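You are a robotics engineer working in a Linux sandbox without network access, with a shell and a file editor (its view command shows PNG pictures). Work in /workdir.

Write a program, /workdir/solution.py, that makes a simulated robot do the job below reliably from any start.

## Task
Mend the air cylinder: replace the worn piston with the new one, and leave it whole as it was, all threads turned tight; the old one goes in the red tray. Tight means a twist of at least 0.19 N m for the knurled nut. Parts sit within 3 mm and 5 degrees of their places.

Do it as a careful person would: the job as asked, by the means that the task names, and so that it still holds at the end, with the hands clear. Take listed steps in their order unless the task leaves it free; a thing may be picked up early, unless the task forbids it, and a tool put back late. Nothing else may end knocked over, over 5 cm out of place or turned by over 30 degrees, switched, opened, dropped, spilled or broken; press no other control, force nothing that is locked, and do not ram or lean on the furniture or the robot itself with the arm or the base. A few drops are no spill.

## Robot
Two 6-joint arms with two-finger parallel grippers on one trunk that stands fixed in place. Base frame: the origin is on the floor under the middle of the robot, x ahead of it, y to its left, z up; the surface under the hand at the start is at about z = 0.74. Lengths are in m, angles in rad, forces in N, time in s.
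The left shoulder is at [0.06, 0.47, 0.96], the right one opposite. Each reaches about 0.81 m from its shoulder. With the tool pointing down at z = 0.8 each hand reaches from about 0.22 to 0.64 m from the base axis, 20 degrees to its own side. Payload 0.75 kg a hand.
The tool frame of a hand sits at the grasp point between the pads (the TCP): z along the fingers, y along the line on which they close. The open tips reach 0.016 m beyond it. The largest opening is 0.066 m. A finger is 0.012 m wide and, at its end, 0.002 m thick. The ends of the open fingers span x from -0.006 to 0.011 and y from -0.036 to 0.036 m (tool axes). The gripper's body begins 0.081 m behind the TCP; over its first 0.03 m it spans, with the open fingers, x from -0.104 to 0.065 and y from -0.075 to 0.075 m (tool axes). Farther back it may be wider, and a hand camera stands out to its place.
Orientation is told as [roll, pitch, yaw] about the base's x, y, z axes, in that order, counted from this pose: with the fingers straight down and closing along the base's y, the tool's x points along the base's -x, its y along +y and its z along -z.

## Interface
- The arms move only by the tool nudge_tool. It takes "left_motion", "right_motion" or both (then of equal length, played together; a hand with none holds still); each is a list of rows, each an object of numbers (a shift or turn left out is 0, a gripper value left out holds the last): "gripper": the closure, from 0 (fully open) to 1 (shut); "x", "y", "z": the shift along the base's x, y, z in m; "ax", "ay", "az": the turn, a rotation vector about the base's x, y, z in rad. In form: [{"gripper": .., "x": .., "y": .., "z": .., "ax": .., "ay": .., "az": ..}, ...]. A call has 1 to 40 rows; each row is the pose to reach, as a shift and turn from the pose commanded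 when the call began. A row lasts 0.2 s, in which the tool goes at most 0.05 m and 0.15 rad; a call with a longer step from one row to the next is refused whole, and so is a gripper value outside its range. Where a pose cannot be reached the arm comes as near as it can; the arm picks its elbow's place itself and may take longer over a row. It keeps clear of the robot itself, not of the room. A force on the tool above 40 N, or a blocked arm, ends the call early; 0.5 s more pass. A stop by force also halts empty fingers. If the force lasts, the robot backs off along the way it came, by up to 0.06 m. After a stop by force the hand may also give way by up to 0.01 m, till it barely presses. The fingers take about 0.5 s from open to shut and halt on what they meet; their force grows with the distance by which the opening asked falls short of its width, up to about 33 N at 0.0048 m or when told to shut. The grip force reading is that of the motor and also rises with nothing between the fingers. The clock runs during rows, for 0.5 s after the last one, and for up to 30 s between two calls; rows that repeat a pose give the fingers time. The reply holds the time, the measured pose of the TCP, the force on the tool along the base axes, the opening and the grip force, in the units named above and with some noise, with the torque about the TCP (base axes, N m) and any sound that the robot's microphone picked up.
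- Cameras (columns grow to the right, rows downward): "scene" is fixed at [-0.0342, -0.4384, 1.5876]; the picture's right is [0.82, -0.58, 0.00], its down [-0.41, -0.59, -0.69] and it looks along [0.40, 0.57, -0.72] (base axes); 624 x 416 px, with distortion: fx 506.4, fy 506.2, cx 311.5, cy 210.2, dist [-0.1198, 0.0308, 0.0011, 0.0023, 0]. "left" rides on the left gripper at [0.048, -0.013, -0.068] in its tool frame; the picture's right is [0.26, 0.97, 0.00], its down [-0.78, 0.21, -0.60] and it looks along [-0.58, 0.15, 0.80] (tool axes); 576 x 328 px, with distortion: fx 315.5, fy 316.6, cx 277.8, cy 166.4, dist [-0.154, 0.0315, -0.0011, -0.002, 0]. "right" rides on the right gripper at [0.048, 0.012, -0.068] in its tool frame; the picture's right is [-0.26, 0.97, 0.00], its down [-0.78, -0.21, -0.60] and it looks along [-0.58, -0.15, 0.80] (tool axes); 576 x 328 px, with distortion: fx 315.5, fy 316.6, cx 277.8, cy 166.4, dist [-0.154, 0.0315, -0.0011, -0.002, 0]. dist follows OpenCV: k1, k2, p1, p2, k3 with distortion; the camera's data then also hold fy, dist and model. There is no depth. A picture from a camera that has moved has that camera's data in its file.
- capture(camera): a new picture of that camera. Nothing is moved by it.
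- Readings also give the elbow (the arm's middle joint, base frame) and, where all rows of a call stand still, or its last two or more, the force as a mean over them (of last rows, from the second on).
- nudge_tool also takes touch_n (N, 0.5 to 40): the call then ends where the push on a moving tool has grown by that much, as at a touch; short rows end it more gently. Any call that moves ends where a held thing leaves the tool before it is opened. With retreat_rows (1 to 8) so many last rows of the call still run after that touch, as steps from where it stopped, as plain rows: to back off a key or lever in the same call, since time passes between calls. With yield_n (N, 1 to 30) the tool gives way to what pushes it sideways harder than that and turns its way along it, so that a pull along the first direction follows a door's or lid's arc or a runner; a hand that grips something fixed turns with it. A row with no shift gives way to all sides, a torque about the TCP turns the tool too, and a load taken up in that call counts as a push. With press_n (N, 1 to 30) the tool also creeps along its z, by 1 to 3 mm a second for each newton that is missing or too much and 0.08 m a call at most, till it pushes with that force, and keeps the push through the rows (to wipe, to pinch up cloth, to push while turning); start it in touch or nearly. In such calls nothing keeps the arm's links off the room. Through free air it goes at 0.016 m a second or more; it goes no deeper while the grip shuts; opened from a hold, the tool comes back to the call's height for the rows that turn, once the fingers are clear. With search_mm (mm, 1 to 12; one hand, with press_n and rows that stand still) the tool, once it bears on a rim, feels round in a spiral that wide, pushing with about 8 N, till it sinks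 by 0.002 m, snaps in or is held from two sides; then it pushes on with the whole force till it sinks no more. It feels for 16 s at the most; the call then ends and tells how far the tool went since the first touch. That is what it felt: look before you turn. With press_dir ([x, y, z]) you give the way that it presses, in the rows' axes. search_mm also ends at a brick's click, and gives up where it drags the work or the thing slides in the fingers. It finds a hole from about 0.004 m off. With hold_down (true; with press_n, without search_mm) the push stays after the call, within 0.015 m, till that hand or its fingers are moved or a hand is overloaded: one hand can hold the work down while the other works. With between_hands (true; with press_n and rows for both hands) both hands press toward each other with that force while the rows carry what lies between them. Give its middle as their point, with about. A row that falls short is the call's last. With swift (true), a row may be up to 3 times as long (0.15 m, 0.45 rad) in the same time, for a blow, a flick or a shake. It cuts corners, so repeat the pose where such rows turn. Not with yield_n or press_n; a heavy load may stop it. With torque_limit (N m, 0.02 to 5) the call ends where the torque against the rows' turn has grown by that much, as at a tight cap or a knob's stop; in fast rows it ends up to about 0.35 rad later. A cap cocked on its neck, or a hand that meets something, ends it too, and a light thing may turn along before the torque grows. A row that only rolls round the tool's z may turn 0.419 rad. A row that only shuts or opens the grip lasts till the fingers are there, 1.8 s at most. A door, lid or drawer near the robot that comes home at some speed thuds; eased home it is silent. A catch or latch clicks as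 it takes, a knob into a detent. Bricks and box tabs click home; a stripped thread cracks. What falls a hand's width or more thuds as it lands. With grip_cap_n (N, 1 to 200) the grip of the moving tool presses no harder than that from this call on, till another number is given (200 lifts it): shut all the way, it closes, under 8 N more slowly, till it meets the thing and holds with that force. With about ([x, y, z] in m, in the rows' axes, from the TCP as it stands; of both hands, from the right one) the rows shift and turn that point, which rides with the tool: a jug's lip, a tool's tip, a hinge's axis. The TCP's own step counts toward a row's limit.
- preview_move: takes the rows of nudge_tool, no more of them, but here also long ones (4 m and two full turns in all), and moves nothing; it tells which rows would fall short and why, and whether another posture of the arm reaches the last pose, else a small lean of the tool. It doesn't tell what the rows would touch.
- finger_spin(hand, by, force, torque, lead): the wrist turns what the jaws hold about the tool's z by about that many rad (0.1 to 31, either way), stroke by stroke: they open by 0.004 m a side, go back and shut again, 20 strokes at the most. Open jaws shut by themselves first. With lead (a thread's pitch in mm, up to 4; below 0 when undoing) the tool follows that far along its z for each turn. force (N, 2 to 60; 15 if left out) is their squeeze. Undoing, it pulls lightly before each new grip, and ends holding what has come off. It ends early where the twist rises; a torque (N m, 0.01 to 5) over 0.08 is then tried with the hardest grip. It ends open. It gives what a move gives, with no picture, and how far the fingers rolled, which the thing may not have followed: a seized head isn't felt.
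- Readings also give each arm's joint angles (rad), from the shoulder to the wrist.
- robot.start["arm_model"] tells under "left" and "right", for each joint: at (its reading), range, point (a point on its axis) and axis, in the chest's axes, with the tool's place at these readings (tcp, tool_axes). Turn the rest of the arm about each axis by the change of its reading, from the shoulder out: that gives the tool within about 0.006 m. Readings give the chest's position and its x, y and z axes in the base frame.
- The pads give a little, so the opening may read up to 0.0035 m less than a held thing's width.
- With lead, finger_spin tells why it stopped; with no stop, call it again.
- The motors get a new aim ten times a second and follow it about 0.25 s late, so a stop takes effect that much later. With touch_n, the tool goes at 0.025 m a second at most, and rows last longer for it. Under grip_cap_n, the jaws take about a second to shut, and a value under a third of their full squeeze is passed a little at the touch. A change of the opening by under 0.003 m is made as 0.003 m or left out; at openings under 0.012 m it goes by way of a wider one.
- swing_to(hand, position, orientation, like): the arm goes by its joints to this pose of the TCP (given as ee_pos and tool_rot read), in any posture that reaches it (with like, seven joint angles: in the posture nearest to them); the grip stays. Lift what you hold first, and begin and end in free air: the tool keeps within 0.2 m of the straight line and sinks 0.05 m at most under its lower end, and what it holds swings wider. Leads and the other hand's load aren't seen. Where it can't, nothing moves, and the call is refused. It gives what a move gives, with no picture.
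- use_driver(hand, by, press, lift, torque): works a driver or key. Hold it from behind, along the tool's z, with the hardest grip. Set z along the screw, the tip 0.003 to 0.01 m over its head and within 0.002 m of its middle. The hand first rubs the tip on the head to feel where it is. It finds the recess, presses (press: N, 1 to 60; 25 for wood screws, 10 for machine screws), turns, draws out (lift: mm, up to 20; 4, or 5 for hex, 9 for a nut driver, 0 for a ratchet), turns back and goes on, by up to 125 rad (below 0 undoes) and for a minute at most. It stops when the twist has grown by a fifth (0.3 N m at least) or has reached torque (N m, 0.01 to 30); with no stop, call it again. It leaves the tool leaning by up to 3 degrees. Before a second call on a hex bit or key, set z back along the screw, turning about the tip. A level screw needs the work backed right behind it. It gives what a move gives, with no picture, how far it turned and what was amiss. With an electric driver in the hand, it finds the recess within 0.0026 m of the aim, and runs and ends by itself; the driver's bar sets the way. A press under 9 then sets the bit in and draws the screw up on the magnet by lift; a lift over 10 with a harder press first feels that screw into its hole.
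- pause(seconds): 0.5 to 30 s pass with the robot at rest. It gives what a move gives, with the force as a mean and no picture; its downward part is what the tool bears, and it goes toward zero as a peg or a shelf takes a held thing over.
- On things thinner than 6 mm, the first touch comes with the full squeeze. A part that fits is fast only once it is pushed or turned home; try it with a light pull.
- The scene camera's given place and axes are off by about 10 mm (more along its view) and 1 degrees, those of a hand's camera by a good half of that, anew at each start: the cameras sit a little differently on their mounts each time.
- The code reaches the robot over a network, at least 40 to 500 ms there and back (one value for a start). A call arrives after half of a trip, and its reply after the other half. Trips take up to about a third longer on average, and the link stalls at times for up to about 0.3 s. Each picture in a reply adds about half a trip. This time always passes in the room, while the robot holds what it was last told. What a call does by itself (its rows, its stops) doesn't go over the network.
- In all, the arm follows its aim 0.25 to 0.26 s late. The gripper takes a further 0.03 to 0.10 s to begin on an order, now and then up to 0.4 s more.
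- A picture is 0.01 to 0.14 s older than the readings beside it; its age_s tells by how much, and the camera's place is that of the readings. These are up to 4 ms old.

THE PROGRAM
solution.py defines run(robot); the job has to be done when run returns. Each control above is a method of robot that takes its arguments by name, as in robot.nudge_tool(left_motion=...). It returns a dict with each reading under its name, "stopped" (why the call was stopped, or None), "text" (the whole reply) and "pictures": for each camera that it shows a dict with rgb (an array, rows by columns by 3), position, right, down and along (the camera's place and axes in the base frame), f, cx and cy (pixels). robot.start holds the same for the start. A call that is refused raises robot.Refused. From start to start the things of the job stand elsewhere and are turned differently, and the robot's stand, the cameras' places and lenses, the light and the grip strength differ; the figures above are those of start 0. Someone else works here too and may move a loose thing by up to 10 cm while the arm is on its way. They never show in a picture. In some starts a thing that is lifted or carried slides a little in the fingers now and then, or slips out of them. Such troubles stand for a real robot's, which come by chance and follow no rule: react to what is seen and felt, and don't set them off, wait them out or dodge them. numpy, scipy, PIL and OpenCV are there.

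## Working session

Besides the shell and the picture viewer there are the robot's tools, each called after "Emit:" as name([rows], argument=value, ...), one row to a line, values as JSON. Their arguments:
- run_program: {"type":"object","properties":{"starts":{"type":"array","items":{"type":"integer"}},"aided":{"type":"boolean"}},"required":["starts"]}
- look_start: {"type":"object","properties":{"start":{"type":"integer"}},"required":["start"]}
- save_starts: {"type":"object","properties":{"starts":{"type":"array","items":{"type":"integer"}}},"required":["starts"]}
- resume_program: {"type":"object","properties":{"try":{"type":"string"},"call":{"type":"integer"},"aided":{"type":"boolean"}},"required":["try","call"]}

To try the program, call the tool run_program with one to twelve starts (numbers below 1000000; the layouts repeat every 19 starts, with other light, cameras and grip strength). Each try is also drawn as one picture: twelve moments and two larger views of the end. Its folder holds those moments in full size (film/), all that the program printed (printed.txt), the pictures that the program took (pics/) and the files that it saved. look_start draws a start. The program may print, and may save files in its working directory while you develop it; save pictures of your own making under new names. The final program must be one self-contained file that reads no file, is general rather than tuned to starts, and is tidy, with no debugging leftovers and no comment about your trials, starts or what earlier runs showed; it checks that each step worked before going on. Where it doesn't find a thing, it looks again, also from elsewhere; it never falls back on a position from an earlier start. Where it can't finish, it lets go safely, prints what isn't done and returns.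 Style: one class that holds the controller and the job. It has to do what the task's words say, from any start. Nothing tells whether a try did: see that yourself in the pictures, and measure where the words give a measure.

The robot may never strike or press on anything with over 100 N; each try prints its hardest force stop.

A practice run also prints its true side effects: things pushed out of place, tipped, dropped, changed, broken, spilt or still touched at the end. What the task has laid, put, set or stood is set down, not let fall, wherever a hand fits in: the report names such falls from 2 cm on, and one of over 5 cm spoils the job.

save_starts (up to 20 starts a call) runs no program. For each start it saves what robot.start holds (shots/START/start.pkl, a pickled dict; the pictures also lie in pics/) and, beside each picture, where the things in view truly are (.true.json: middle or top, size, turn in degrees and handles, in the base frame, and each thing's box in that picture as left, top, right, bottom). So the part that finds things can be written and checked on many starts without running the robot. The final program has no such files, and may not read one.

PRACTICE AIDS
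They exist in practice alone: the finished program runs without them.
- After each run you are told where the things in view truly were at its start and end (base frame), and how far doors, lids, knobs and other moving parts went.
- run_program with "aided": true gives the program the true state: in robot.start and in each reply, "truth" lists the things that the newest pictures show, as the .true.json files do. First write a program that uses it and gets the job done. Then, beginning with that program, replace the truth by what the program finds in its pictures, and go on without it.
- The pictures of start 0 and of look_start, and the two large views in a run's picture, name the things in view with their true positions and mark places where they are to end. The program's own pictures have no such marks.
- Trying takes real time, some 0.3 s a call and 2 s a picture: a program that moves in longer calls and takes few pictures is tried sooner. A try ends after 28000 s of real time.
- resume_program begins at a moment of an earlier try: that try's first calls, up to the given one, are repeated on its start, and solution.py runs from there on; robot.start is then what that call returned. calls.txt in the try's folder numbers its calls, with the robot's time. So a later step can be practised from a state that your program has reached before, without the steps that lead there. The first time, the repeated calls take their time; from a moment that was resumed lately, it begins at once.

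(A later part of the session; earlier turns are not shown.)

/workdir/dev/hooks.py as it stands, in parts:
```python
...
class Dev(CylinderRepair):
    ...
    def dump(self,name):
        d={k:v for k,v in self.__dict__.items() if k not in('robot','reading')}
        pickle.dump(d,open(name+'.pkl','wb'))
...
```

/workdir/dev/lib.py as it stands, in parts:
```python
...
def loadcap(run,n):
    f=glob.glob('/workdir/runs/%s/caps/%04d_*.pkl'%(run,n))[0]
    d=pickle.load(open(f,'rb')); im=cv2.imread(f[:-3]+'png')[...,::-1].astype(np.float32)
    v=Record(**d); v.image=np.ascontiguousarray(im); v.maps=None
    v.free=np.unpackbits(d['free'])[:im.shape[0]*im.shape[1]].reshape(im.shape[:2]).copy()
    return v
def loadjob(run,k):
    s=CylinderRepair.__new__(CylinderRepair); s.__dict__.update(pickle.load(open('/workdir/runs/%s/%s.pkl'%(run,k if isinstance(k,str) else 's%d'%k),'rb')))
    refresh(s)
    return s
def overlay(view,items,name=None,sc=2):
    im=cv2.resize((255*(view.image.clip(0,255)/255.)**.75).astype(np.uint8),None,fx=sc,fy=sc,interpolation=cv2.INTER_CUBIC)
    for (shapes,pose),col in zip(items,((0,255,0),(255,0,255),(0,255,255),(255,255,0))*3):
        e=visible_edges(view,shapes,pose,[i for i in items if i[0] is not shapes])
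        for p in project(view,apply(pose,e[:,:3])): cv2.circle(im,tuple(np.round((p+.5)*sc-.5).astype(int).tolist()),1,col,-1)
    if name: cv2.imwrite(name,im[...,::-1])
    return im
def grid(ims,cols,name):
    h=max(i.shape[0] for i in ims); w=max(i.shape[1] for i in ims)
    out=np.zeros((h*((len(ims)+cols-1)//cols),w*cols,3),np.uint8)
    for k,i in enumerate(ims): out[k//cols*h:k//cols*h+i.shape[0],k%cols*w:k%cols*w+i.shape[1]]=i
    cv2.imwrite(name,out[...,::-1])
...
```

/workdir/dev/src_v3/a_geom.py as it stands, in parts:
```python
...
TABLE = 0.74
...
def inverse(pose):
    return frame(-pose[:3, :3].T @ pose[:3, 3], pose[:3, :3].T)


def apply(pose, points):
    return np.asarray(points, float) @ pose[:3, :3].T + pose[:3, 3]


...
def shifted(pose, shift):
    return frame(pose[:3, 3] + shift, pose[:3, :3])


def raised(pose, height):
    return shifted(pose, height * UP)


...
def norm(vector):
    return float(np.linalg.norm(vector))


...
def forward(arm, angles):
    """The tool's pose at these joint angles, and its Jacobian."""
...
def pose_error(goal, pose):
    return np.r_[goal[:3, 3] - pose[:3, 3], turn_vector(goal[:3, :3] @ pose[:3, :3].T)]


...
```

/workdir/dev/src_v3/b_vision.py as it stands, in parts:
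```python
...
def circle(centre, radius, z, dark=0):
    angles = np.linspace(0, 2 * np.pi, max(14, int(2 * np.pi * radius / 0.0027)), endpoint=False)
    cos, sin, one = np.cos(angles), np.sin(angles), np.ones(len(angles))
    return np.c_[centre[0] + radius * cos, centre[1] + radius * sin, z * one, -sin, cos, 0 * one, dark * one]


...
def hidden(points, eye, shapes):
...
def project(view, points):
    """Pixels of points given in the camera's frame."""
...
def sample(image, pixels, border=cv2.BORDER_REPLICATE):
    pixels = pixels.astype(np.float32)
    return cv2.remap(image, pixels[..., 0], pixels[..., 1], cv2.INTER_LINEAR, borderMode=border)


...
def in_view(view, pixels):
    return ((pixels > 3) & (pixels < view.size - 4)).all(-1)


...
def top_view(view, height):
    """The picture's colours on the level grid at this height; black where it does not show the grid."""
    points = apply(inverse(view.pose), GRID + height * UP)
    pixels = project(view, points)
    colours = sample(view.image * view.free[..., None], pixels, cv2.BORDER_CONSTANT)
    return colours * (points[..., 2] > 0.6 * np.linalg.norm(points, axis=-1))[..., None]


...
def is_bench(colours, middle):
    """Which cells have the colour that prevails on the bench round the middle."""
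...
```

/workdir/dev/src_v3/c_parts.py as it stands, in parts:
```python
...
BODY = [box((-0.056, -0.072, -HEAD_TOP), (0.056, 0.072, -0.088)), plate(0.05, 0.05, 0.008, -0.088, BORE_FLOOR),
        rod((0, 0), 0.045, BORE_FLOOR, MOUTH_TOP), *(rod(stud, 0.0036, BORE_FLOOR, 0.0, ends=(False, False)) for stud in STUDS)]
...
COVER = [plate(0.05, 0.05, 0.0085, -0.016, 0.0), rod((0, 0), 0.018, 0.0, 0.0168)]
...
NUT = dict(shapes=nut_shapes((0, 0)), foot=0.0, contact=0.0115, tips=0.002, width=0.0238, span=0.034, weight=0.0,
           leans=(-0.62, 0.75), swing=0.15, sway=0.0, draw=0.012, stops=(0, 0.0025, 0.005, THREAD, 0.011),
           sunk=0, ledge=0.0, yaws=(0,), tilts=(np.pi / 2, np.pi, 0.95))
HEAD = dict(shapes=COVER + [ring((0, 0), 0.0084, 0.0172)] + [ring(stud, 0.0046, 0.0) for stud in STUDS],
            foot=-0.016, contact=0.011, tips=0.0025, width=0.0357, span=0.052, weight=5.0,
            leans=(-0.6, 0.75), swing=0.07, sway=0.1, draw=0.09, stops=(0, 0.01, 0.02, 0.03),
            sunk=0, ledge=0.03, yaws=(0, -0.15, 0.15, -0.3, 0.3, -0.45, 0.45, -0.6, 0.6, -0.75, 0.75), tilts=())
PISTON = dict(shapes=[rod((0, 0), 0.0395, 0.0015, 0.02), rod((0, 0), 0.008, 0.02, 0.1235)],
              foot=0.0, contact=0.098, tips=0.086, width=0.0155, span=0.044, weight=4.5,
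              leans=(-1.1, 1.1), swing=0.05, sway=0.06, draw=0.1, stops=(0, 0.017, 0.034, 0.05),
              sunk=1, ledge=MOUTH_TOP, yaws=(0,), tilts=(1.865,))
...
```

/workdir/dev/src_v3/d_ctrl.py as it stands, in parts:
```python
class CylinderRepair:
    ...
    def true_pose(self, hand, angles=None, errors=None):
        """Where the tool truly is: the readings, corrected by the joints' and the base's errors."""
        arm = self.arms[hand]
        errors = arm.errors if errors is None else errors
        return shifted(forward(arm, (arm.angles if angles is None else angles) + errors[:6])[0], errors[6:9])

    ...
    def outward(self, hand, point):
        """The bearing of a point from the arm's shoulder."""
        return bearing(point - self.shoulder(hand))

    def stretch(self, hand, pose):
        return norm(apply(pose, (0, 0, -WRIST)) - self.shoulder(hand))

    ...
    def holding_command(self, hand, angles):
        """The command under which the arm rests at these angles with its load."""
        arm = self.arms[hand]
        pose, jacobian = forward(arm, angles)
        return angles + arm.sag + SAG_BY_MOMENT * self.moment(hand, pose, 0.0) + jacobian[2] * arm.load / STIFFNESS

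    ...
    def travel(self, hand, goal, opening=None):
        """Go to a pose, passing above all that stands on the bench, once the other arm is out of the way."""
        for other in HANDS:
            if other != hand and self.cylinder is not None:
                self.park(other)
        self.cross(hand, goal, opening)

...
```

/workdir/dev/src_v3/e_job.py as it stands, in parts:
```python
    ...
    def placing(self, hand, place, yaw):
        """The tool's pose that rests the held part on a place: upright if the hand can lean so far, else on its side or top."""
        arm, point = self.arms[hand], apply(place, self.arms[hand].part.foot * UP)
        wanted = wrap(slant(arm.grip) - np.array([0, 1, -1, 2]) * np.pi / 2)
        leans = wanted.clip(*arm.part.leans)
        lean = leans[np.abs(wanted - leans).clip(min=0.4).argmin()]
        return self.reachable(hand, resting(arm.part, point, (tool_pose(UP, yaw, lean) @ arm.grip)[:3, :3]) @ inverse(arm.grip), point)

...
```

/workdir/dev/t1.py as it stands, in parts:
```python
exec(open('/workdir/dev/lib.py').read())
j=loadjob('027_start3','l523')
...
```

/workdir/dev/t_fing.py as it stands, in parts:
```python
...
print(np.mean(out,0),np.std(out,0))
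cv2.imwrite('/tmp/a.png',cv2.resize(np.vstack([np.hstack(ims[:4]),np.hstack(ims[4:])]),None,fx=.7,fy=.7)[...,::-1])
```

```bash
cd /workdir; sed -n '/fitting the new piston/,$p' runs/027_start17/dev.log | cut -c1-200 | head -30; sed -n '/fitting the new piston/,$p' runs/027_start18/dev.log | cut -c1-200 | head -50
```

```text
== #305 t=682.9 fitting the new piston cpu 65
 #312 near new piston [(0.73, 151), (0.23, 50)] None NONE err [ 1.3  0.  -0.7] tilt 0.2/0
 #312 scan right new piston [(0.23, 26), (0.46, 23)] None 
 #316 scan right new piston [(0.45, 66), (0.38, 84)] None 
 #318 scan scene new piston [(0.5, 78), (0.49, 96)] None 
 #318 scan left new piston [(0.87, 207)] None 
 #321 scan right new piston [(0.4, 82), (0.59, 120)] None 
 #324 scan right new piston [(0.29, 33), (0.43, 103)] None 
 #327 scan right new piston [(0.65, 65), (0.85, 56)] [ 69.1  15.5 -53.6] err [-123.6  109.   -36.2] tilt 107.3/0
!! #330 t=771.4 nudge_tool | stopped in row 27 (right hand): the force on the tool passed its limit at 54 N (the readings are from after the stop); the commanded pose is now the measured one
!! RECOVER the right arm was held up | persist attempt locate locate travel cross move follow follow
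!! #335 t=778.6 nudge_tool | stopped in row 6 (right hand): the force on the tool passed its limit at 40 N (the readings are from after the stop); the commanded pose is now the measured one
!! RECOVER the right arm was held up | persist attempt locate locate travel cross move follow follow
  #341 sight right True 0.58 183 0.8 -0.7 -0.1 3.5 8.7 -0.7
 #341 near new piston [(0.47, 7), (0.53, 8), (0.53, 8), (0.4, 10), (0.39, 33), (0.36, 9)] None NONE err [-123.6  109.   -36.2] tilt 107.3/0
 #341 scan right new piston [(0.63, 24), (0.57, 25)] None 
 #346 scan right new piston [(0.45, 75), (0.48, 28)] None 
 #348 scan scene new piston [(0.91, 218)] None 
 #348 scan left new piston [(0.88, 210)] None 
 #351 scan right new piston [(0.89, 76)] [ -5.6 245.1 -97.5] err [-138.4  339.4    1. ] tilt 0.3/0
 #358 near new piston [(0.71, 140), (0.34, 32)] None NONE err [-138.4  339.4    1. ] tilt 0.3/0
 #358 scan left new piston [(0.54, 26), (0.61, 45)] None 
 #362 scan left new piston [(0.52, 60), (0.52, 114)] None 
 #365 scan left new piston [(0.46, 72), (0.56, 113)] None 
 #372 scan right new piston [(0.46, 98), (0.46, 90)] None 
 #375 scan right new piston [(0.44, 91), (0.48, 60)] None 
 #378 scan right new piston [(0.54, 37), (0.38, 52)] None 
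!! RECOVER the new piston is not to be found | persist attempt locate locate
  #384 sight right True 0.75 74 0.2 -0.3 -0.4 -1.4 -0.8 1.2
 #384 near new piston [(0.24, 4), (0.21, 7), (0.2, 7), (0.17, 5), (0.35, 23), (0.31, 44)] None NONE err [-63.9 109.5  44.9] tilt 0.0/0
== #316 t=732.8 fitting the new piston cpu 54
 #323 near new piston [(0.9, 129), (0.44, 104)] None NONE err [ 0.9 -2.   0.3] tilt 0.3/0
 #323 scan right new piston [(0.78, 39)] [109.3 240.8 -98.4] err [-37.9 275.9   0.1] tilt 0.2/0
 #330 near new piston [(0.85, 166), (0.33, 72)] None NONE err [-37.9 275.9   0.1] tilt 0.2/0
 #330 scan left new piston [(0.36, 63), (0.58, 33)] None 
 #338 scan right new piston [(0.69, 43)] [136.5 172.7 -98. ] err [-10.4 207.7   0.5] tilt 0.1/0
 #345 near new piston [(0.32, 34), (0.37, 31)] None NONE err [-10.4 207.7   0.5] tilt 0.1/0
 #345 scan left new piston [(0.76, 87)] [147.4 -37.8 -97.8] err [ 0.2 -2.4  0.7] tilt 0.4/0
 #353 near new piston [(0.87, 118), (0.59, 22)] None NONE err [ 0.2 -2.4  0.7] tilt 0.4/0
 #353 scan right new piston [(0.49, 46), (0.7, 37)] [ 18.  147.8 -54.4] err [-78.4 214.6 -36.7] tilt 107.0/0
 #359 near new piston [(0.04, 5), (0.35, 16)] None NONE err [-78.4 214.6 -36.7] tilt 107.0/0
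 #359 scan left new piston [(0.15, 19), (0.59, 26)] None 
 #361 scan scene new piston [(0.64, 133), (0.74, 152)] [-164.3 -178.2  -55.3] err [-251.2 -143.3  -36.4] tilt 105.9/0
 #369 near new piston [(0.16, 19), (0.45, 18)] None NONE err [-251.2 -143.3  -36.4] tilt 105.9/0
 #369 scan right new piston [(0.13, 17), (0.44, 71)] None 
 #369 scan right new piston [(0.56, 81), (0.49, 76)] None 
 #373 scan right new piston [(0.36, 46), (0.46, 32)] None 
 #380 scan left new piston [(0.61, 25), (0.8, 69)] [ 69.6  23.8 -56.3] err [-137.5   59.2  -37.3] tilt 105.8/0
!! #386 t=990.2 nudge_tool | stopped in row 40 (right hand): the force on the tool passed its limit at 57 N (the readings are from after the stop); the commanded pose is now the measured one
!! RECOVER the right arm was held up | persist attempt locate locate travel cross move follow follow
!! #391 t=997.9 nudge_tool | stopped in row 6 (right hand): the force on the tool passed its limit at 40 N (the readings are from after the stop); the commanded pose is now the measured one
!! RECOVER the right arm was held up | persist attempt locate locate travel cross move follow follow
  #397 sight right True 0.77 282 -0.1 -0.1 0.9 -3.0 1.7 -3.1
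 #397 near new piston [(0.24, 5), (0.37, 7), (0.24, 5), (0.3, 8), (0.39, 22), (0.35, 14)] None NONE err [-137.5   59.2  -37.3] tilt 105.8/0
 #397 scan right new piston [(0.51, 42), (0.87, 20)] None 
 #402 scan right new piston [(0.94, 191)] None 
 #404 scan scene new piston [(0.94, 229)] [148.1 -37.3 -98.3] err [ 0.9 -2.   0.2] tilt 0.3/0
 #407 near new piston [(0.85, 103), (0.49, 117)] [145.6 -35.4 -99.6] err [-1.1 -0.5 -1.1] tilt 0.3/0
 #407 located new piston right lean 1.01 [-111.2  -31.1  -98. ]
  #411 r rise 0.030 pos -0.6 -0.5 29.2 | tilt 0.36 q7 -0.02 | lag 0 -2 -7 0 5 0 | F 0.7 -0.2 -5.4 Mz -0.02 | open 0.0154 33.4
  #412 grip new piston 0.87 106 7 contact [ 2.6 -0.1  7.2] axis [-0.316  0.004] at [ 98.  -71.9 -71.3] err [ 1.1  0.1 -2.8] tilt 1.9/0 F [0.7, -0.2, -5.4]
 #414 set_down new piston [-111.2  -31.1  -98. ]
  #418 grip new piston 0.84 103 7 contact [ 2.7 -0.1  7. ] axis [-0.317  0.002] at [-110.7  -29.3  -61.3] err [ 0.1  0.7 -2.8] tilt 0.2/2 F [-0.2, 0.3, -5.4]
  #419 r release z=-0.5 tip 0.00 pos 331.2 -99.0 845.0 | tilt 0.32 q7 -0.02 | lag 0 4 6 2 -4 1 | F 0.1 1.1 -3.8 Mz 0.02 | open 0.0154 33.0
 #424 near new piston [(0.84, 154), (0.37, 38)] None NONE err [ 0.9  2.5 -0.3] tilt 0.3/0
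 #424 scan right new piston [(0.3, 24), (0.5, 119)] None 
 #427 scan right new piston [(0.37, 51), (0.54, 131)] None 
 #429 scan scene new piston [(0.63, 112), (0.82, 159)] [-165.   -55.   -56.9] err [  6.3 -21.8 -37.6] tilt 105.5/0
 #433 near new piston [(0.27, 39), (0.46, 34)] None NONE err [  6.3 -21.8 -37.6] tilt 105.5/0
 #433 scan right new piston [(0.58, 29), (0.84, 27)] None 
 #433 scan left new piston [(0.41, 29), (0.77, 68)] [-37.   72.6 -54.3] err [ 24.7  71.8 -36.4] tilt 106.9/0
!! #440 t=1171.9 nudge_tool | left hand out of reach, approached as far as the arm can: row 38 (row 38: the arm would meet the robot's body; short by 0.004 m and 0.0 rad)
  #442 sight left True 0.63 86 -0.7 -0.5 0.7 -6.2 -1.8 -3.1
 #442 near new piston [(0.0, 0), (0.0, 0), (0.0, 0), (0.0, 0), (0.22, 38), (0.41, 71)] None NONE err [ 24.7  71.8 -36.4] tilt 106.9/0
 #442 scan left new piston [(0.43, 100), (0.65, 76)] None 
 #450 scan right new piston [(0.93, 223)] None 
 #457 scan left new piston [(0.84, 41)] [-111.9  -33.7  -98. ] err [-0.8 -0.5  0.5] tilt 0.2/0
 #464 near new piston [(0.84, 161), (0.35, 37)] None NONE err [-0.8 -0.5  0.5] tilt 0.2/0
 #464 scan right new piston [(0.38, 21), (0.46, 110)] None 
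 #471 scan left new piston [(0.48, 68), (0.56, 83)] None 
```

```bash
cd /workdir; sed -n '/#13[0-9] /,$p' runs/027_start15/dev.log | cut -c1-190 | head -52; echo; sed -n '/#18[0-9] /,$p' runs/027_start13/dev.log | cut -c1-190 | head -24; sed -n '/fitting the new piston/,$p' runs/027_start11/dev.log | cut -c1-190 | head -12
```

```text
  #133 r stroke -2.9 h=7.5 pos 0.0 0.9 29.7 | tilt 0.00 q7 -2.89 | lag -1 3 8 0 -6 -6 | F -2.0 -1.1 0.1 Mz 0.0 | open 0.0238 33.5
  #134 r rise 0.015 pos -0.3 -0.5 16.5 | tilt 0.00 q7 -2.90 | lag 0 -1 0 0 -4 3 | F -2.1 -0.9 -1.1 Mz 0.0 | open 0.0238 33.4
  #135 r rise 0.030 pos 0.5 0.4 28.3 | tilt 0.00 q7 -2.90 | lag 1 -6 12 -1 -6 0 | F 0.0 -0.4 -0.7 Mz 0.0 | open 0.0238 32.9
  #136 grip nut 0.74 46 13 contact [-0.3 -0.1  8. ] axis [-0.023 -0.007] at [38.3 38.6 55. ] err [ 0.1 -0.5  0.5] tilt 1.3/0 F [0.0, -0.4, -0.7]
 #138 scan scene new piston [(0.46, 110)] None 
 #138 set_down nut [-141.5   22.7  -98. ]
!! #142 t=385.4 nudge_tool | heard: thud / stopped in row 9 (right hand): the held thing left the tool; the commanded pose is now the measured one
!! RECOVER the nut slipped out of the fingers | persist attempt put_aside set_down set_down travel cross move follow follow send
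 #148 near nut [(0.59, 37), (0.49, 37), (0.48, 41), (0.79, 54)] [-100.    22.8  -91.6] err [0.5 0.7 0.3] tilt 54.3/45
 #152 near nut [(0.36, 25), (0.53, 36), (0.31, 24), (0.97, 56)] [-99.9  25.1 -91.8] err [0.8 2.8 0.1] tilt 54.5/45
 #152 located nut right lean 0.00 [-100.    22.8  -91.6]
  #155 r rise 0.032 pos 0.4 -0.1 30.0 | tilt 0.62 q7 1.90 | lag 2 -6 3 4 4 -2 | F 0.7 0.8 -1.6 Mz 0.02 | open 0.0235 32.7
  #156 grip nut 0.83 50 7 contact [ 3.2 -0.2  5.6] axis [0.17  0.001] at [-101.5   24.3  -62.1] err [-0.1  1.4  0.9] tilt 45.1/45 F [0.7, 0.8, -1.6]
 #158 scan scene new piston [(0.43, 104)] None 
 #158 set_down nut [-141.5   22.7  -98. ]
!! #159 t=424.8 nudge_tool | heard: thud / stopped in row 10 (right hand): the held thing left the tool; the commanded pose is now the measured one
!! RECOVER the nut slipped out of the fingers | persist attempt put_aside set_down set_down travel cross rise rise move follow follow send
 #165 near nut [(0.0, 0), (0.0, 0), (0.0, 0), (0.0, 0)] None NONE err [-68.7 -19.   74.8] tilt 44.8/0
 #165 scan right nut [(0.0, 0), (0.66, 42)] None 
 #168 scan right nut [(0.54, 38), (0.61, 49)] None 
 #170 scan scene nut [(0.39, 27), (0.33, 28)] None 
 #170 scan left nut [(0.52, 34), (0.73, 38)] [-83.8 102.1 -86.5] err [ 2.8  2.2 -0.5] tilt 90.0/90
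!! #172 t=461.2 nudge_tool | right hand out of reach, approached as far as the arm can: row 30 (row 30: the arm would meet the robot's body; short by 0.008 m and 0.0 rad)
 #173 near nut [(0.42, 21), (0.5, 32), (0.41, 29), (0.43, 22)] None NONE err [ 2.8  2.2 -0.5] tilt 90.0/90
 #173 scan right nut [(0.69, 18), (0.78, 45)] [ 30.9 238.8 -85.5] err [130.4 128.2   0.5] tilt 90.0/90
!! REFUSED nudge_tool the robot refused a call: row 1 steps farther than a row can; nothing moved
!! RECOVER the robot refused a call: row 1 steps farther than a row can; nothing moved | persist attempt locate locate travel park cross rise rise move follow follow send call call
 #183 near nut [(0.44, 27), (0.41, 31), (0.27, 23), (0.36, 27)] None NONE err [130.4 128.2   0.5] tilt 90.0/90
 #183 scan left nut [(0.31, 19), (0.52, 32)] None 
 #187 scan left nut [(0.57, 36), (0.69, 49)] [-83.8 105.8 -85.4] err [1.7 2.3 0.6] tilt 90.0/90
 #191 near nut [(0.39, 24), (0.83, 53), (0.43, 26), (0.47, 28)] [-84.8 102.3 -85.3] err [1.1 0.8 0.7] tilt 90.1/90
 #191 located nut left lean 0.00 [-83.8 105.8 -85.4]
  #194 l rise 0.032 pos -0.6 0.5 29.4 | tilt 0.75 q7 -1.39 | lag 0 -5 -1 -2 4 1 | F 1.3 -0.5 -1.4 Mz -0.03 | open 0.0235 33.3
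  #195 grip nut 0.91 49 7 contact [ 1.3  0.1 15.5] axis [ 0.755 -0.007] at [-85.5  99.3 -55.8] err [1.4 0.7 0.4] tilt 88.3/90 F [1.3, -0.5, -1.4]
 #197 scan scene new piston [(0.91, 220)] [-64.7 147.  -98.2] err [ 0.5 -0.9  0.3] tilt 0.1/0
 #197 set_down nut [-121.5   82.7  -98. ]
!! #201 t=561.5 nudge_tool | left hand out of reach, approached as far as the arm can: row 11 (row 11: the arm would meet the robot's body; short by 0.008 m and 0.0 rad)
  #202 grip nut 0.94 49 7 contact [ 2.2  0.1 16.4] axis [ 0.737 -0.008] at [-122.    81.5  -43. ] err [0.5 1.5 1.3] tilt 12.2/13 F [0.1, 0.9, 0.5]
!! #203 t=564.1 nudge_tool | left hand out of reach, approached as far as the arm can: row 4 (row 4: the arm would meet the robot's body; short by 0.003 m and 0.0 rad)
  #203 l release z=52.6 tip 0.21 pos 280.5 -32.7 817.6 | tilt 0.62 q7 1.23 | lag 4 96 0 -11 -94 -65 | F -0.4 -0.1 0.6 Mz 0.03 | open 0.0233 32.8
!! REFUSED nudge_tool the robot refused a call: row 1 steps farther than a row can; nothing moved
!! RECOVER the robot refused a call: row 1 steps farther than a row can; nothing moved | persist attempt put_aside set_down set_down release release rise rise move follow follow send call ca
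 #214 near nut [(0.18, 10), (0.49, 32), (0.2, 17), (0.2, 15)] None NONE err [41.1 29.6 54.5] tilt 12.1/180
 #214 scan right nut [(0.55, 33), (0.64, 41)] None 
 #218 scan right nut [(0.71, 45)] [-163.6   56.3  -98.2] err [-0.6  0.3  0.3] tilt 0.1/180
 #221 near nut [(0.66, 40), (0.48, 38), (0.7, 58), (0.41, 29)] [-163.7   57.9  -80.4] err [-0.7  1.9  1.1] tilt 179.9/180
!! #225 t=627.6 nudge_tool | right hand out of reach, approached as far as the arm can: row 32 (row 32: the arm would meet the robot's body; short by 0.017 m and 0.0 rad)
 #226 near nut [(0.0, 0), (0.0, 0), (0.0, 0), (0.0, 0)] None NONE err [-0.7  1.9  1.1] tilt 179.9/180
 #226 scan right nut [(0.37, 29), (0.41, 36)] None 
 #228 scan scene nut [(0.47, 34), (0.58, 46)] None 
 #228 scan left nut [(0.73, 22), (0.48, 38)] None 
 #233 scan right nut [(0.43, 27), (0.61, 38)] None 

  #180 r stroke -2.9 h=7.5 pos 0.0 -0.0 26.2 | tilt 0.00 q7 -2.89 | lag 0 3 2 1 -1 -8 | F 0.1 -1.2 -0.9 Mz 0.0 | open 0.0233 33.4
  #181 r rise 0.015 pos -0.3 0.3 12.7 | tilt 0.01 q7 -2.89 | lag 0 -9 2 -1 -2 3 | F -1.3 -1.4 -1.0 Mz 0.01 | open 0.0233 33.1
  #182 r rise 0.030 pos -0.1 0.3 27.1 | tilt 0.01 q7 -2.89 | lag 0 -9 1 -1 0 -1 | F -0.1 0.4 -1.6 Mz 0.03 | open 0.0233 32.8
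  #183 grip nut 0.88 52 7 contact [0.1 0.1 6.4] axis [-0.014 -0.002] at [-37.5  39.3  48.1] err [0.5 1.3 0.6] tilt 0.3/1 F [-0.1, 0.4, -1.6]
 #185 scan scene new piston [(0.94, 227)] [-87.5 186.5 -98.5] err [2.4 1.9 0. ] tilt 0.4/0
 #185 set_down nut [-130.3 -138.6  -98. ]
!! #189 t=493.5 nudge_tool | heard: thud / stopped in row 16 (right hand): the held thing left the tool; the commanded pose is now the measured one
!! RECOVER the nut slipped out of the fingers | persist attempt put_aside set_down set_down travel cross move follow follow send
 #195 near nut [(0.87, 53), (0.47, 37), (0.53, 44), (0.54, 36)] [-130.2 -139.   -98.3] err [-3.2  2.  -0.8] tilt 0.1/0
 #197 near nut [(0.79, 48), (0.4, 31), (0.35, 29), (0.42, 26)] [-130.3 -138.8  -98. ] err [-3.3  2.2 -0.5] tilt 0.1/0
 #197 located nut right lean 0.00 [-130.2 -139.   -98.3]
  #200 r rise 0.030 pos 1.2 0.9 28.6 | tilt 0.00 q7 0.06 | lag 0 -10 7 2 -3 -5 | F 0.9 0.5 -1.4 Mz 0.02 | open 0.0233 33.6
  #201 grip nut 0.80 47 7 contact [3.9 0.1 6. ] axis [ 0.002 -0.003] at [-128.4 -138.3  -68.5] err [-3.4  2.7  1. ] tilt 0.0/0 F [0.9, 0.5, -1.4]
 #203 scan scene new piston [(0.97, 233)] [-87.4 186.6 -98.6] err [ 2.4  1.9 -0.1] tilt 0.3/0
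 #203 set_down nut [-140.3 -138.6  -98. ]
  #205 grip nut 0.83 49 7 contact [3.9 0.1 6. ] axis [-0.014 -0.001] at [-140.  -137.6  -63.4] err [-2.9  2.5  1.1] tilt 0.9/0 F [-0.4, -0.2, -1.9]
  #206 r release z=0.3 tip 0.00 pos 274.0 -246.9 758.0 | tilt 0.02 q7 0.05 | lag 1 8 4 -2 -6 2 | F -3.9 -3.3 16.4 Mz -0.03 | open 0.0233 33.1
 #210 near nut [(0.84, 51), (0.49, 39), (0.35, 29), (0.44, 27)] [-139.1 -137.9  -98. ] err [-3.1  3.1 -0.5] tilt 0.1/0
 #210 located nut right lean 0.00 [-139.2 -137.9  -97.6]
  #214 sight right True 0.83 60 -0.2 0.2 0.1 0.6 2.2 0.4
 #214 near nut [(0.9, 55), (0.89, 54), (0.89, 54), (0.87, 53), (0.31, 19)] [ 37.3 -38.8   0.1] err [-0.7 -0.8  0.6] tilt 0.2/0
 #214 located nut right lean 0.00 [  59.7 -138.6  -98. ]
  #218 r stroke -2.9 h=1.2 pos 0.6 0.3 25.0 | tilt 0.00 q7 -2.89 | lag 0 4 4 1 -2 -11 | F -2.1 -1.3 2.4 Mz -0.03 | open 0.0238 33.0
  #222 r stroke -2.9 h=2.4 pos -0.7 -0.2 24.4 | tilt 0.00 q7 -2.89 | lag -1 6 -3 1 1 -11 | F -3.0 -1.4 -1.6 Mz -0.02 | open 0.0238 32.9
== #289 t=674.5 fitting the new piston cpu 57
 #292 near new piston [(0.82, 154), (0.29, 62)] [ -80.3  234.  -101.6] err [ 2.5 -0.9 -3.1] tilt 0.2/0
 #292 located new piston left lean 0.00 [-136.5  117.7  -98. ]
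  #295 l rise 0.030 pos 1.8 -0.8 36.2 | tilt 0.02 q7 -0.04 | lag 2 10 -4 -2 8 -1 | F -0.1 0.8 0.9 Mz -0.04 | open 0.0155 33.7
  #296 grip new piston 0.55 46 13 contact [-0.9 -1.4  1.6] axis [0.686 0.02 ] at [-37.8 173.  -34.6] err [ 19.3 -26.7  44.9] tilt 44.5/0 F [-0.1, 0.8, 0.9]
 #298 set_down new piston [-136.5  117.7  -98. ]
!! #299 t=692.8 nudge_tool | stopped in row 5 (left hand): the held thing left the tool; the commanded pose is now the measured one
!! RECOVER the new piston slipped out of the fingers | persist attempt put_aside set_down set_down travel cross rise rise move follow follow send
 #305 near new piston [(0.97, 29), (0.65, 128)] [ -3.6 215.4 -53.4] err [ 18.7 -17.4 -36. ] tilt 107.4/0
 #309 near new piston [(0.46, 90), (0.39, 22)] None NONE err [ 18.7 -17.4 -36. ] tilt 107.4/0
 #309 scan left new piston [(0.72, 136)] None 
 #314 scan left new piston [(0.96, 226)] None 
```

```bash
cd /workdir; cat > dev/t2.py <<'EOF'
exec(open('/workdir/dev/lib.py').read())
L=[('027_start10',207),('027_start10',211),('027_start10',217),('027_start10',222),('027_start15',165),('027_start15',168),('027_start18',330),('027_start11',305),('027_start17',358)]
ims=[]
for r,n in L:
    v=loadcap(r,n); im=overlay(v,[],sc=1); cv2.putText(im,'%s %d'%(r,n),(5,15),0,.5,(0,255,0)); ims.append(im)
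grid(ims,3,'/tmp/a.png')
EOF
python3 dev/t2.py
```

```text
(no output)
```

View /tmp/a.png

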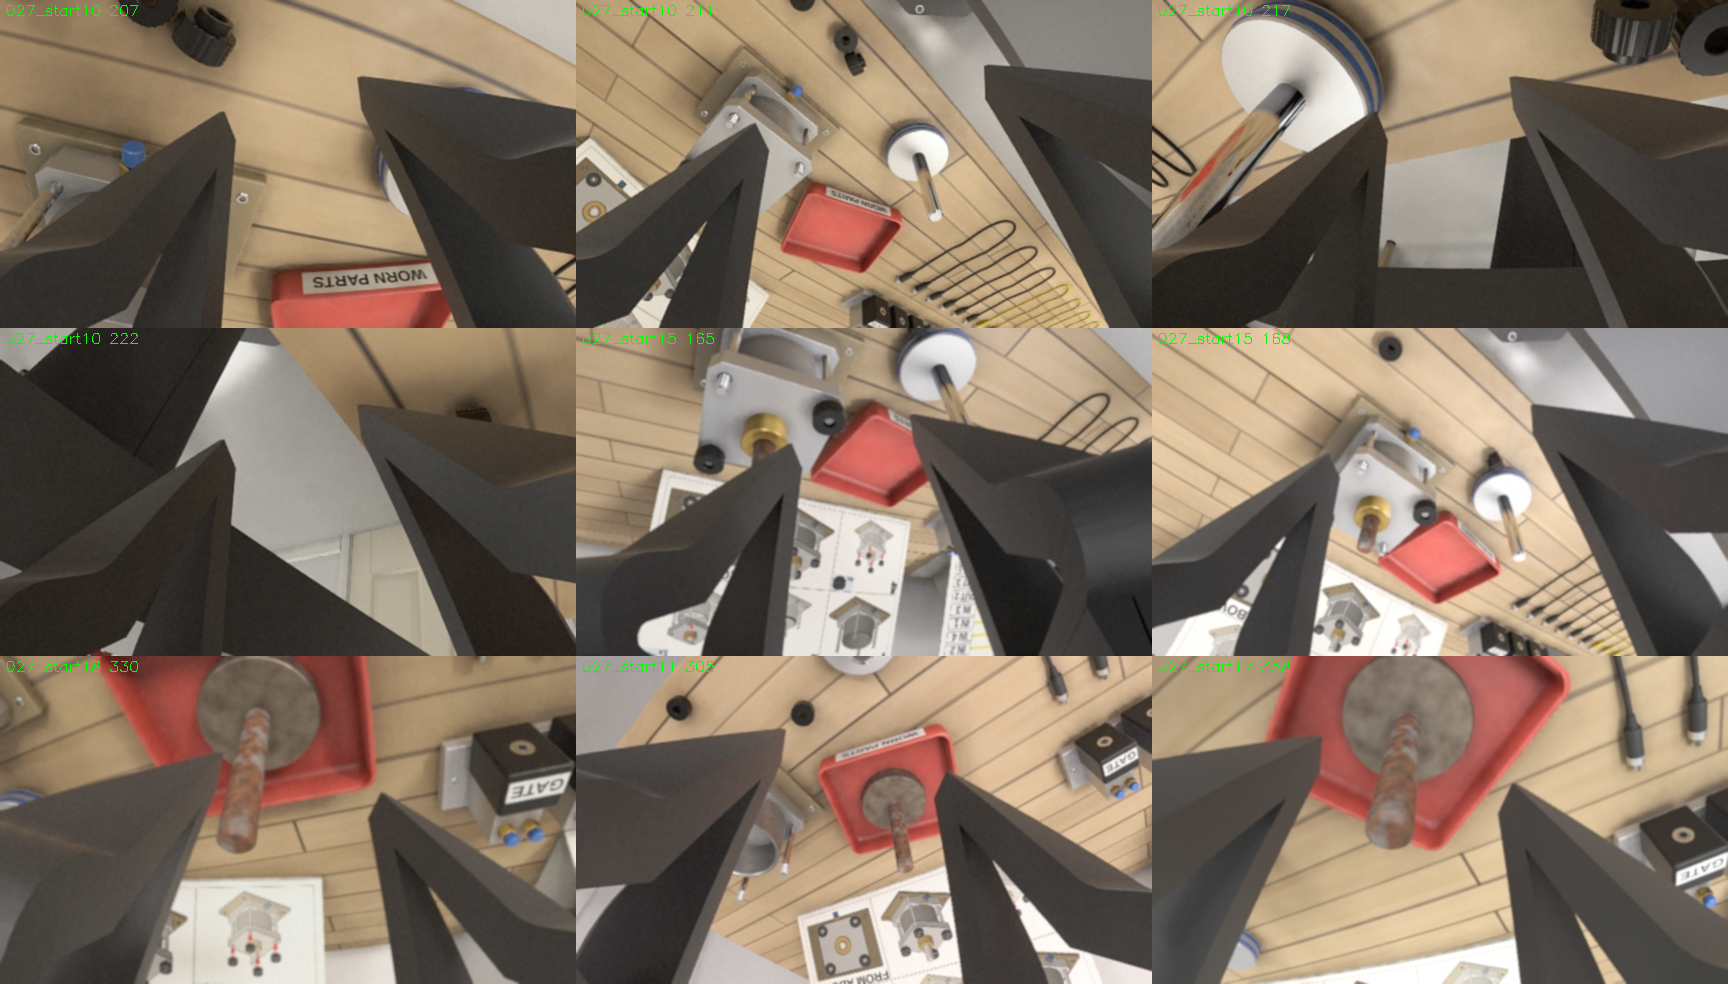

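```bash
cd /workdir; cat > dev/t3.py <<'EOF'
exec(open('/workdir/dev/lib.py').read())
import collections,os
from multiprocessing import Pool
TN={'knurled nut':(NUT,.0085,.008,.0115),'cylinder head':(HEAD,.001,.034,-.004),'new piston':(PISTON,.0625,.026,.012),'worn piston':(PISTON,.0625,.026,.012)}
def one(f):
    run=f.split('/')[3]; n=int(os.path.basename(f)[:4]); v=loadcap(run,n); out=[]
    if v.cyl is None or n<47: return out
    j=JOBS[run]
    if v.camera=='scene': v.pose=j.corrections['scene']@v.pose
    b=top_view(v,TABLE); b=b[is_bench(b,v.cyl[:3,3])&(b.min(-1)>10)]
    if len(b)<50: return [('nobench',v.camera,0,0,0,run,n)]
    b=np.median(b,0)
    for k,(pose,seated) in enumerate(v.parts):
        if pose is None or seated or pose[2,2]<.9: continue
        name=['knurled nut']*4+['cylinder head','worn piston','new piston']; name=name[k]; kind,c,r,z=TN[name]
        t=[t for t in v.truth if t['name']==name and 'centre' in t]
        if not t or min(norm(apply(pose,(0,0,c))+j.shift-x['centre']) for x in t)>.005: continue
        P=apply(pose,circle((0,0),r,z)[:,:3]); eye=v.pose[:3,3]
        ok=np.ones(len(P),bool)
        for sh,p in [(BODY+(COVER if v.parts[4][1] else []),v.cyl)]+[((NUT if i<4 else HEAD if i==4 else PISTON)['shapes'],q) for i,(q,s) in enumerate(v.parts) if q is not None and i!=k]:
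            ok&=~hidden(apply(inverse(p),P),apply(inverse(p),eye),sh)
        L=apply(inverse(v.pose),P); ok&=L[:,2]>.02
        px=project(v,L); ok&=in_view(v,px)
        if ok.mean()<.6: continue
        col=np.median(sample(v.image,px[ok][None])[0],0)
        out.append((name,v.camera,col.mean()/b.mean(),col[2]/col[0]/(b[2]/b[0]),pose[2,3],run,n))
    return out
JOBS={'027_start%d'%s:loadjob('027_start%d'%s,1) for s in (0,1,2,3,4,7,10,11,13,15,17,18)}
fs=sorted(glob.glob('/workdir/runs/027_*/caps/*.pkl'))
with Pool(os.cpu_count()) as p: R=sum(p.map(one,fs),[])
pickle.dump(R,open('/tmp/tones.pkl','wb'))
print(len(fs),os.cpu_count())
for name in list(TN)+['nobench']:
  for cam in ('scene','hand'):
    a=np.array([r[2:4] for r in R if r[0]==name and (r[1]=='scene')==(cam=='scene')])
    if len(a): print(name,cam,len(a),'light',np.percentile(a[:,0],[0,1,5,50,95,99,100]).round(2),'blue',np.percentile(a[:,1],[0,1,5,50,95,99,100]).round(2))
EOF
time python3 dev/t3.py; sed -n 360,395p <(cat src/a_geom.py src/b_vision.py)
```

```text
1328 2
knurled nut scene 391 light [0.09 0.13 0.14 0.18 0.47 0.63 1.18] blue [0.81 0.93 0.99 1.2  1.54 1.59 1.63]
knurled nut hand 1352 light [0.   0.11 0.16 0.26 0.41 0.61 0.99] blue [0.25 0.96 1.16 1.41 1.55 1.58 1.63]
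cylinder head scene 80 light [0.26 0.28 0.35 1.01 1.26 1.28 1.29] blue [1.19 1.23 1.34 1.49 1.58 1.6  1.61]
cylinder head hand 303 light [0.14 0.17 0.29 0.91 1.34 1.48 1.88] blue [0.65 0.81 1.05 1.48 1.56 1.57 1.62]
new piston scene 102 light [0.32 0.33 0.45 1.09 1.84 1.92 2.04] blue [1.45 1.46 1.5  1.58 1.6  1.61 1.62]
new piston hand 339 light [0.14 0.23 0.29 1.04 1.55 1.78 2.05] blue [1.02 1.16 1.25 1.54 1.59 1.66 2.64]
worn piston scene 33 light [0.49 0.51 0.55 0.61 0.72 0.8  0.84] blue [1.15 1.16 1.16 1.19 1.23 1.24 1.24]
worn piston hand 95 light [0.26 0.28 0.31 0.61 0.75 0.87 0.95] blue [1.   1.01 1.1  1.18 1.48 1.49 1.49]
nobench hand 22 light [0. 0. 0. 0. 0. 0. 0.] blue [0. 0. 0. 0. 0. 0. 0.]
    cv2.fillPoly(view.free, [cv2.convexHull(pixels)], 0)


def add_fingers(view, mount, opening):
    """Note what the fingers hide: as solids, and as the pixels that they cover."""
    solids = []
    for side in (1, -1):
        corners = (FINGER + [0, opening / 2, 0]) * [1, side, 1]
        planes = ConvexHull(corners).equations
        solids.append(Record(planes=planes[:, :3], reach=0.0012 * (side * planes[:, 1] > -0.9) - planes[:, 3]))
        blank(view, apply(inverse(mount), corners))
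    view.free = cv2.erode(view.free, np.ones((7, 7), np.uint8))
    view.covers = [(solids, inverse(mount))]


def in_view(view, pixels):
    return ((pixels > 3) & (pixels < view.size - 4)).all(-1)


def edge_pixels(view, pose, edges):
    """Pixels and normals of edge points; pose leads from the thing's frame to the camera's."""
    pixels = project(view, apply(pose, edges[:, :3]))
    along = project(view, apply(pose, edges[:, :3] + 1e-4 * edges[:, 3:6])) - pixels
    return pixels, along[:, ::-1] * [-1, 1] / (np.linalg.norm(along, axis=1)[:, None] + 1e-9)


def visible_edges(view, shapes, pose, others=()):
    """The edge points of a thing that neither it nor the others, as (shapes, pose), hide."""
    eye = inverse(pose)[:3, 3]
    edges = np.concatenate([edge for shape in shapes
                            for edge in (round_edges(shape.round, eye) if shape.round else shape.edges)])
    edges = edges[in_view(view, project(view, apply(pose, edges[:, :3])))]
    edges = edges[~hidden(edges[:, :3], eye, shapes)]
    for other, other_pose in [*others, *view.covers]:
        back = inverse(other_pose)
        edges = edges[~hidden(apply(back @ pose, edges[:, :3]), back[:3, 3], other)]
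real	0m18.794s
user	0m34.218s
sys	0m1.914s
```

```bash
cd /workdir; cat > dev/t4.py <<'EOF'
exec(open('/workdir/dev/lib.py').read())
j=loadjob('027_start4','l259'); v=loadcap('027_start4',263); a=j.arms['left']; h='left'
a.angles=v.angles; a.part=j.head; a.grip=v.grips['left']; a.load=5; a.command=j.holding_command(h,a.angles); j.head.pose=j.true_pose(h)@a.grip
def send(hand,commands,opening=None,**o):
    last=forward(a,a.command)[0]
    for c in commands:
        p=forward(a,c)[0]; e=pose_error(p,last); last=p; print('%.3f %.3f'%(norm(e[:3]),norm(e[3:])),c.round(3),'%.3f'%j.stretch(h,p))
    a.command=commands[-1]; return True
j.send=send; j.anchor=lambda h:None; j.park=lambda h:None
place=shifted(j.cylinder,np.array([-122.7,-157.1,-82.])/1e3)
j.travel(h,j.placing(h,raised(place,.035),j.outward(h,place[:3,3])))
EOF
python3 dev/t4.py
```

```text
0.013 0.019 [ 0.892  0.521  1.198 -0.032  1.042 -0.047] 0.527
0.016 0.024 [ 0.92   0.535  1.174 -0.033  1.051 -0.051] 0.530
0.022 0.033 [ 0.957  0.557  1.136 -0.035  1.066 -0.055] 0.535
0.026 0.038 [ 0.999  0.587  1.083 -0.036  1.088 -0.059] 0.542
0.028 0.041 [ 1.043  0.626  1.014 -0.037  1.117 -0.061] 0.551
0.027 0.041 [ 1.086  0.674  0.929 -0.038  1.153 -0.062] 0.560
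0.026 0.037 [ 1.123  0.727  0.832 -0.037  1.196 -0.061] 0.570
0.022 0.031 [ 1.154  0.783  0.729 -0.037  1.243 -0.058] 0.579
0.016 0.023 [ 1.177  0.834  0.633 -0.036  1.287 -0.056] 0.586
0.008 0.012 [ 1.188  0.866  0.572 -0.035  1.315 -0.054] 0.589
0.014 0.033 [ 1.188  0.817  0.627 -0.035  1.276 -0.054] 0.586
0.020 0.002 [ 1.188  0.813  0.699 -0.035  1.208 -0.054] 0.581
0.053 0.043 [ 1.188  0.864  0.769 -0.035  1.13  -0.054] 0.575
0.027 0.003 [ 1.188  0.883  0.824 -0.035  1.056 -0.054] 0.570
0.025 0.002 [ 1.188  0.909  0.86  -0.035  0.994 -0.054] 0.567
0.020 0.002 [ 1.188  0.933  0.88  -0.035  0.95  -0.054] 0.565
0.010 0.001 [ 1.188  0.947  0.887 -0.035  0.929 -0.054] 0.564
0.000 0.000 [ 1.188  0.947  0.887 -0.035  0.929 -0.054] 0.564
0.000 0.000 [ 1.188  0.947  0.887 -0.035  0.929 -0.054] 0.564
0.013 0.021 [ 1.187  0.93   0.883 -0.035  0.929 -0.054] 0.565
```

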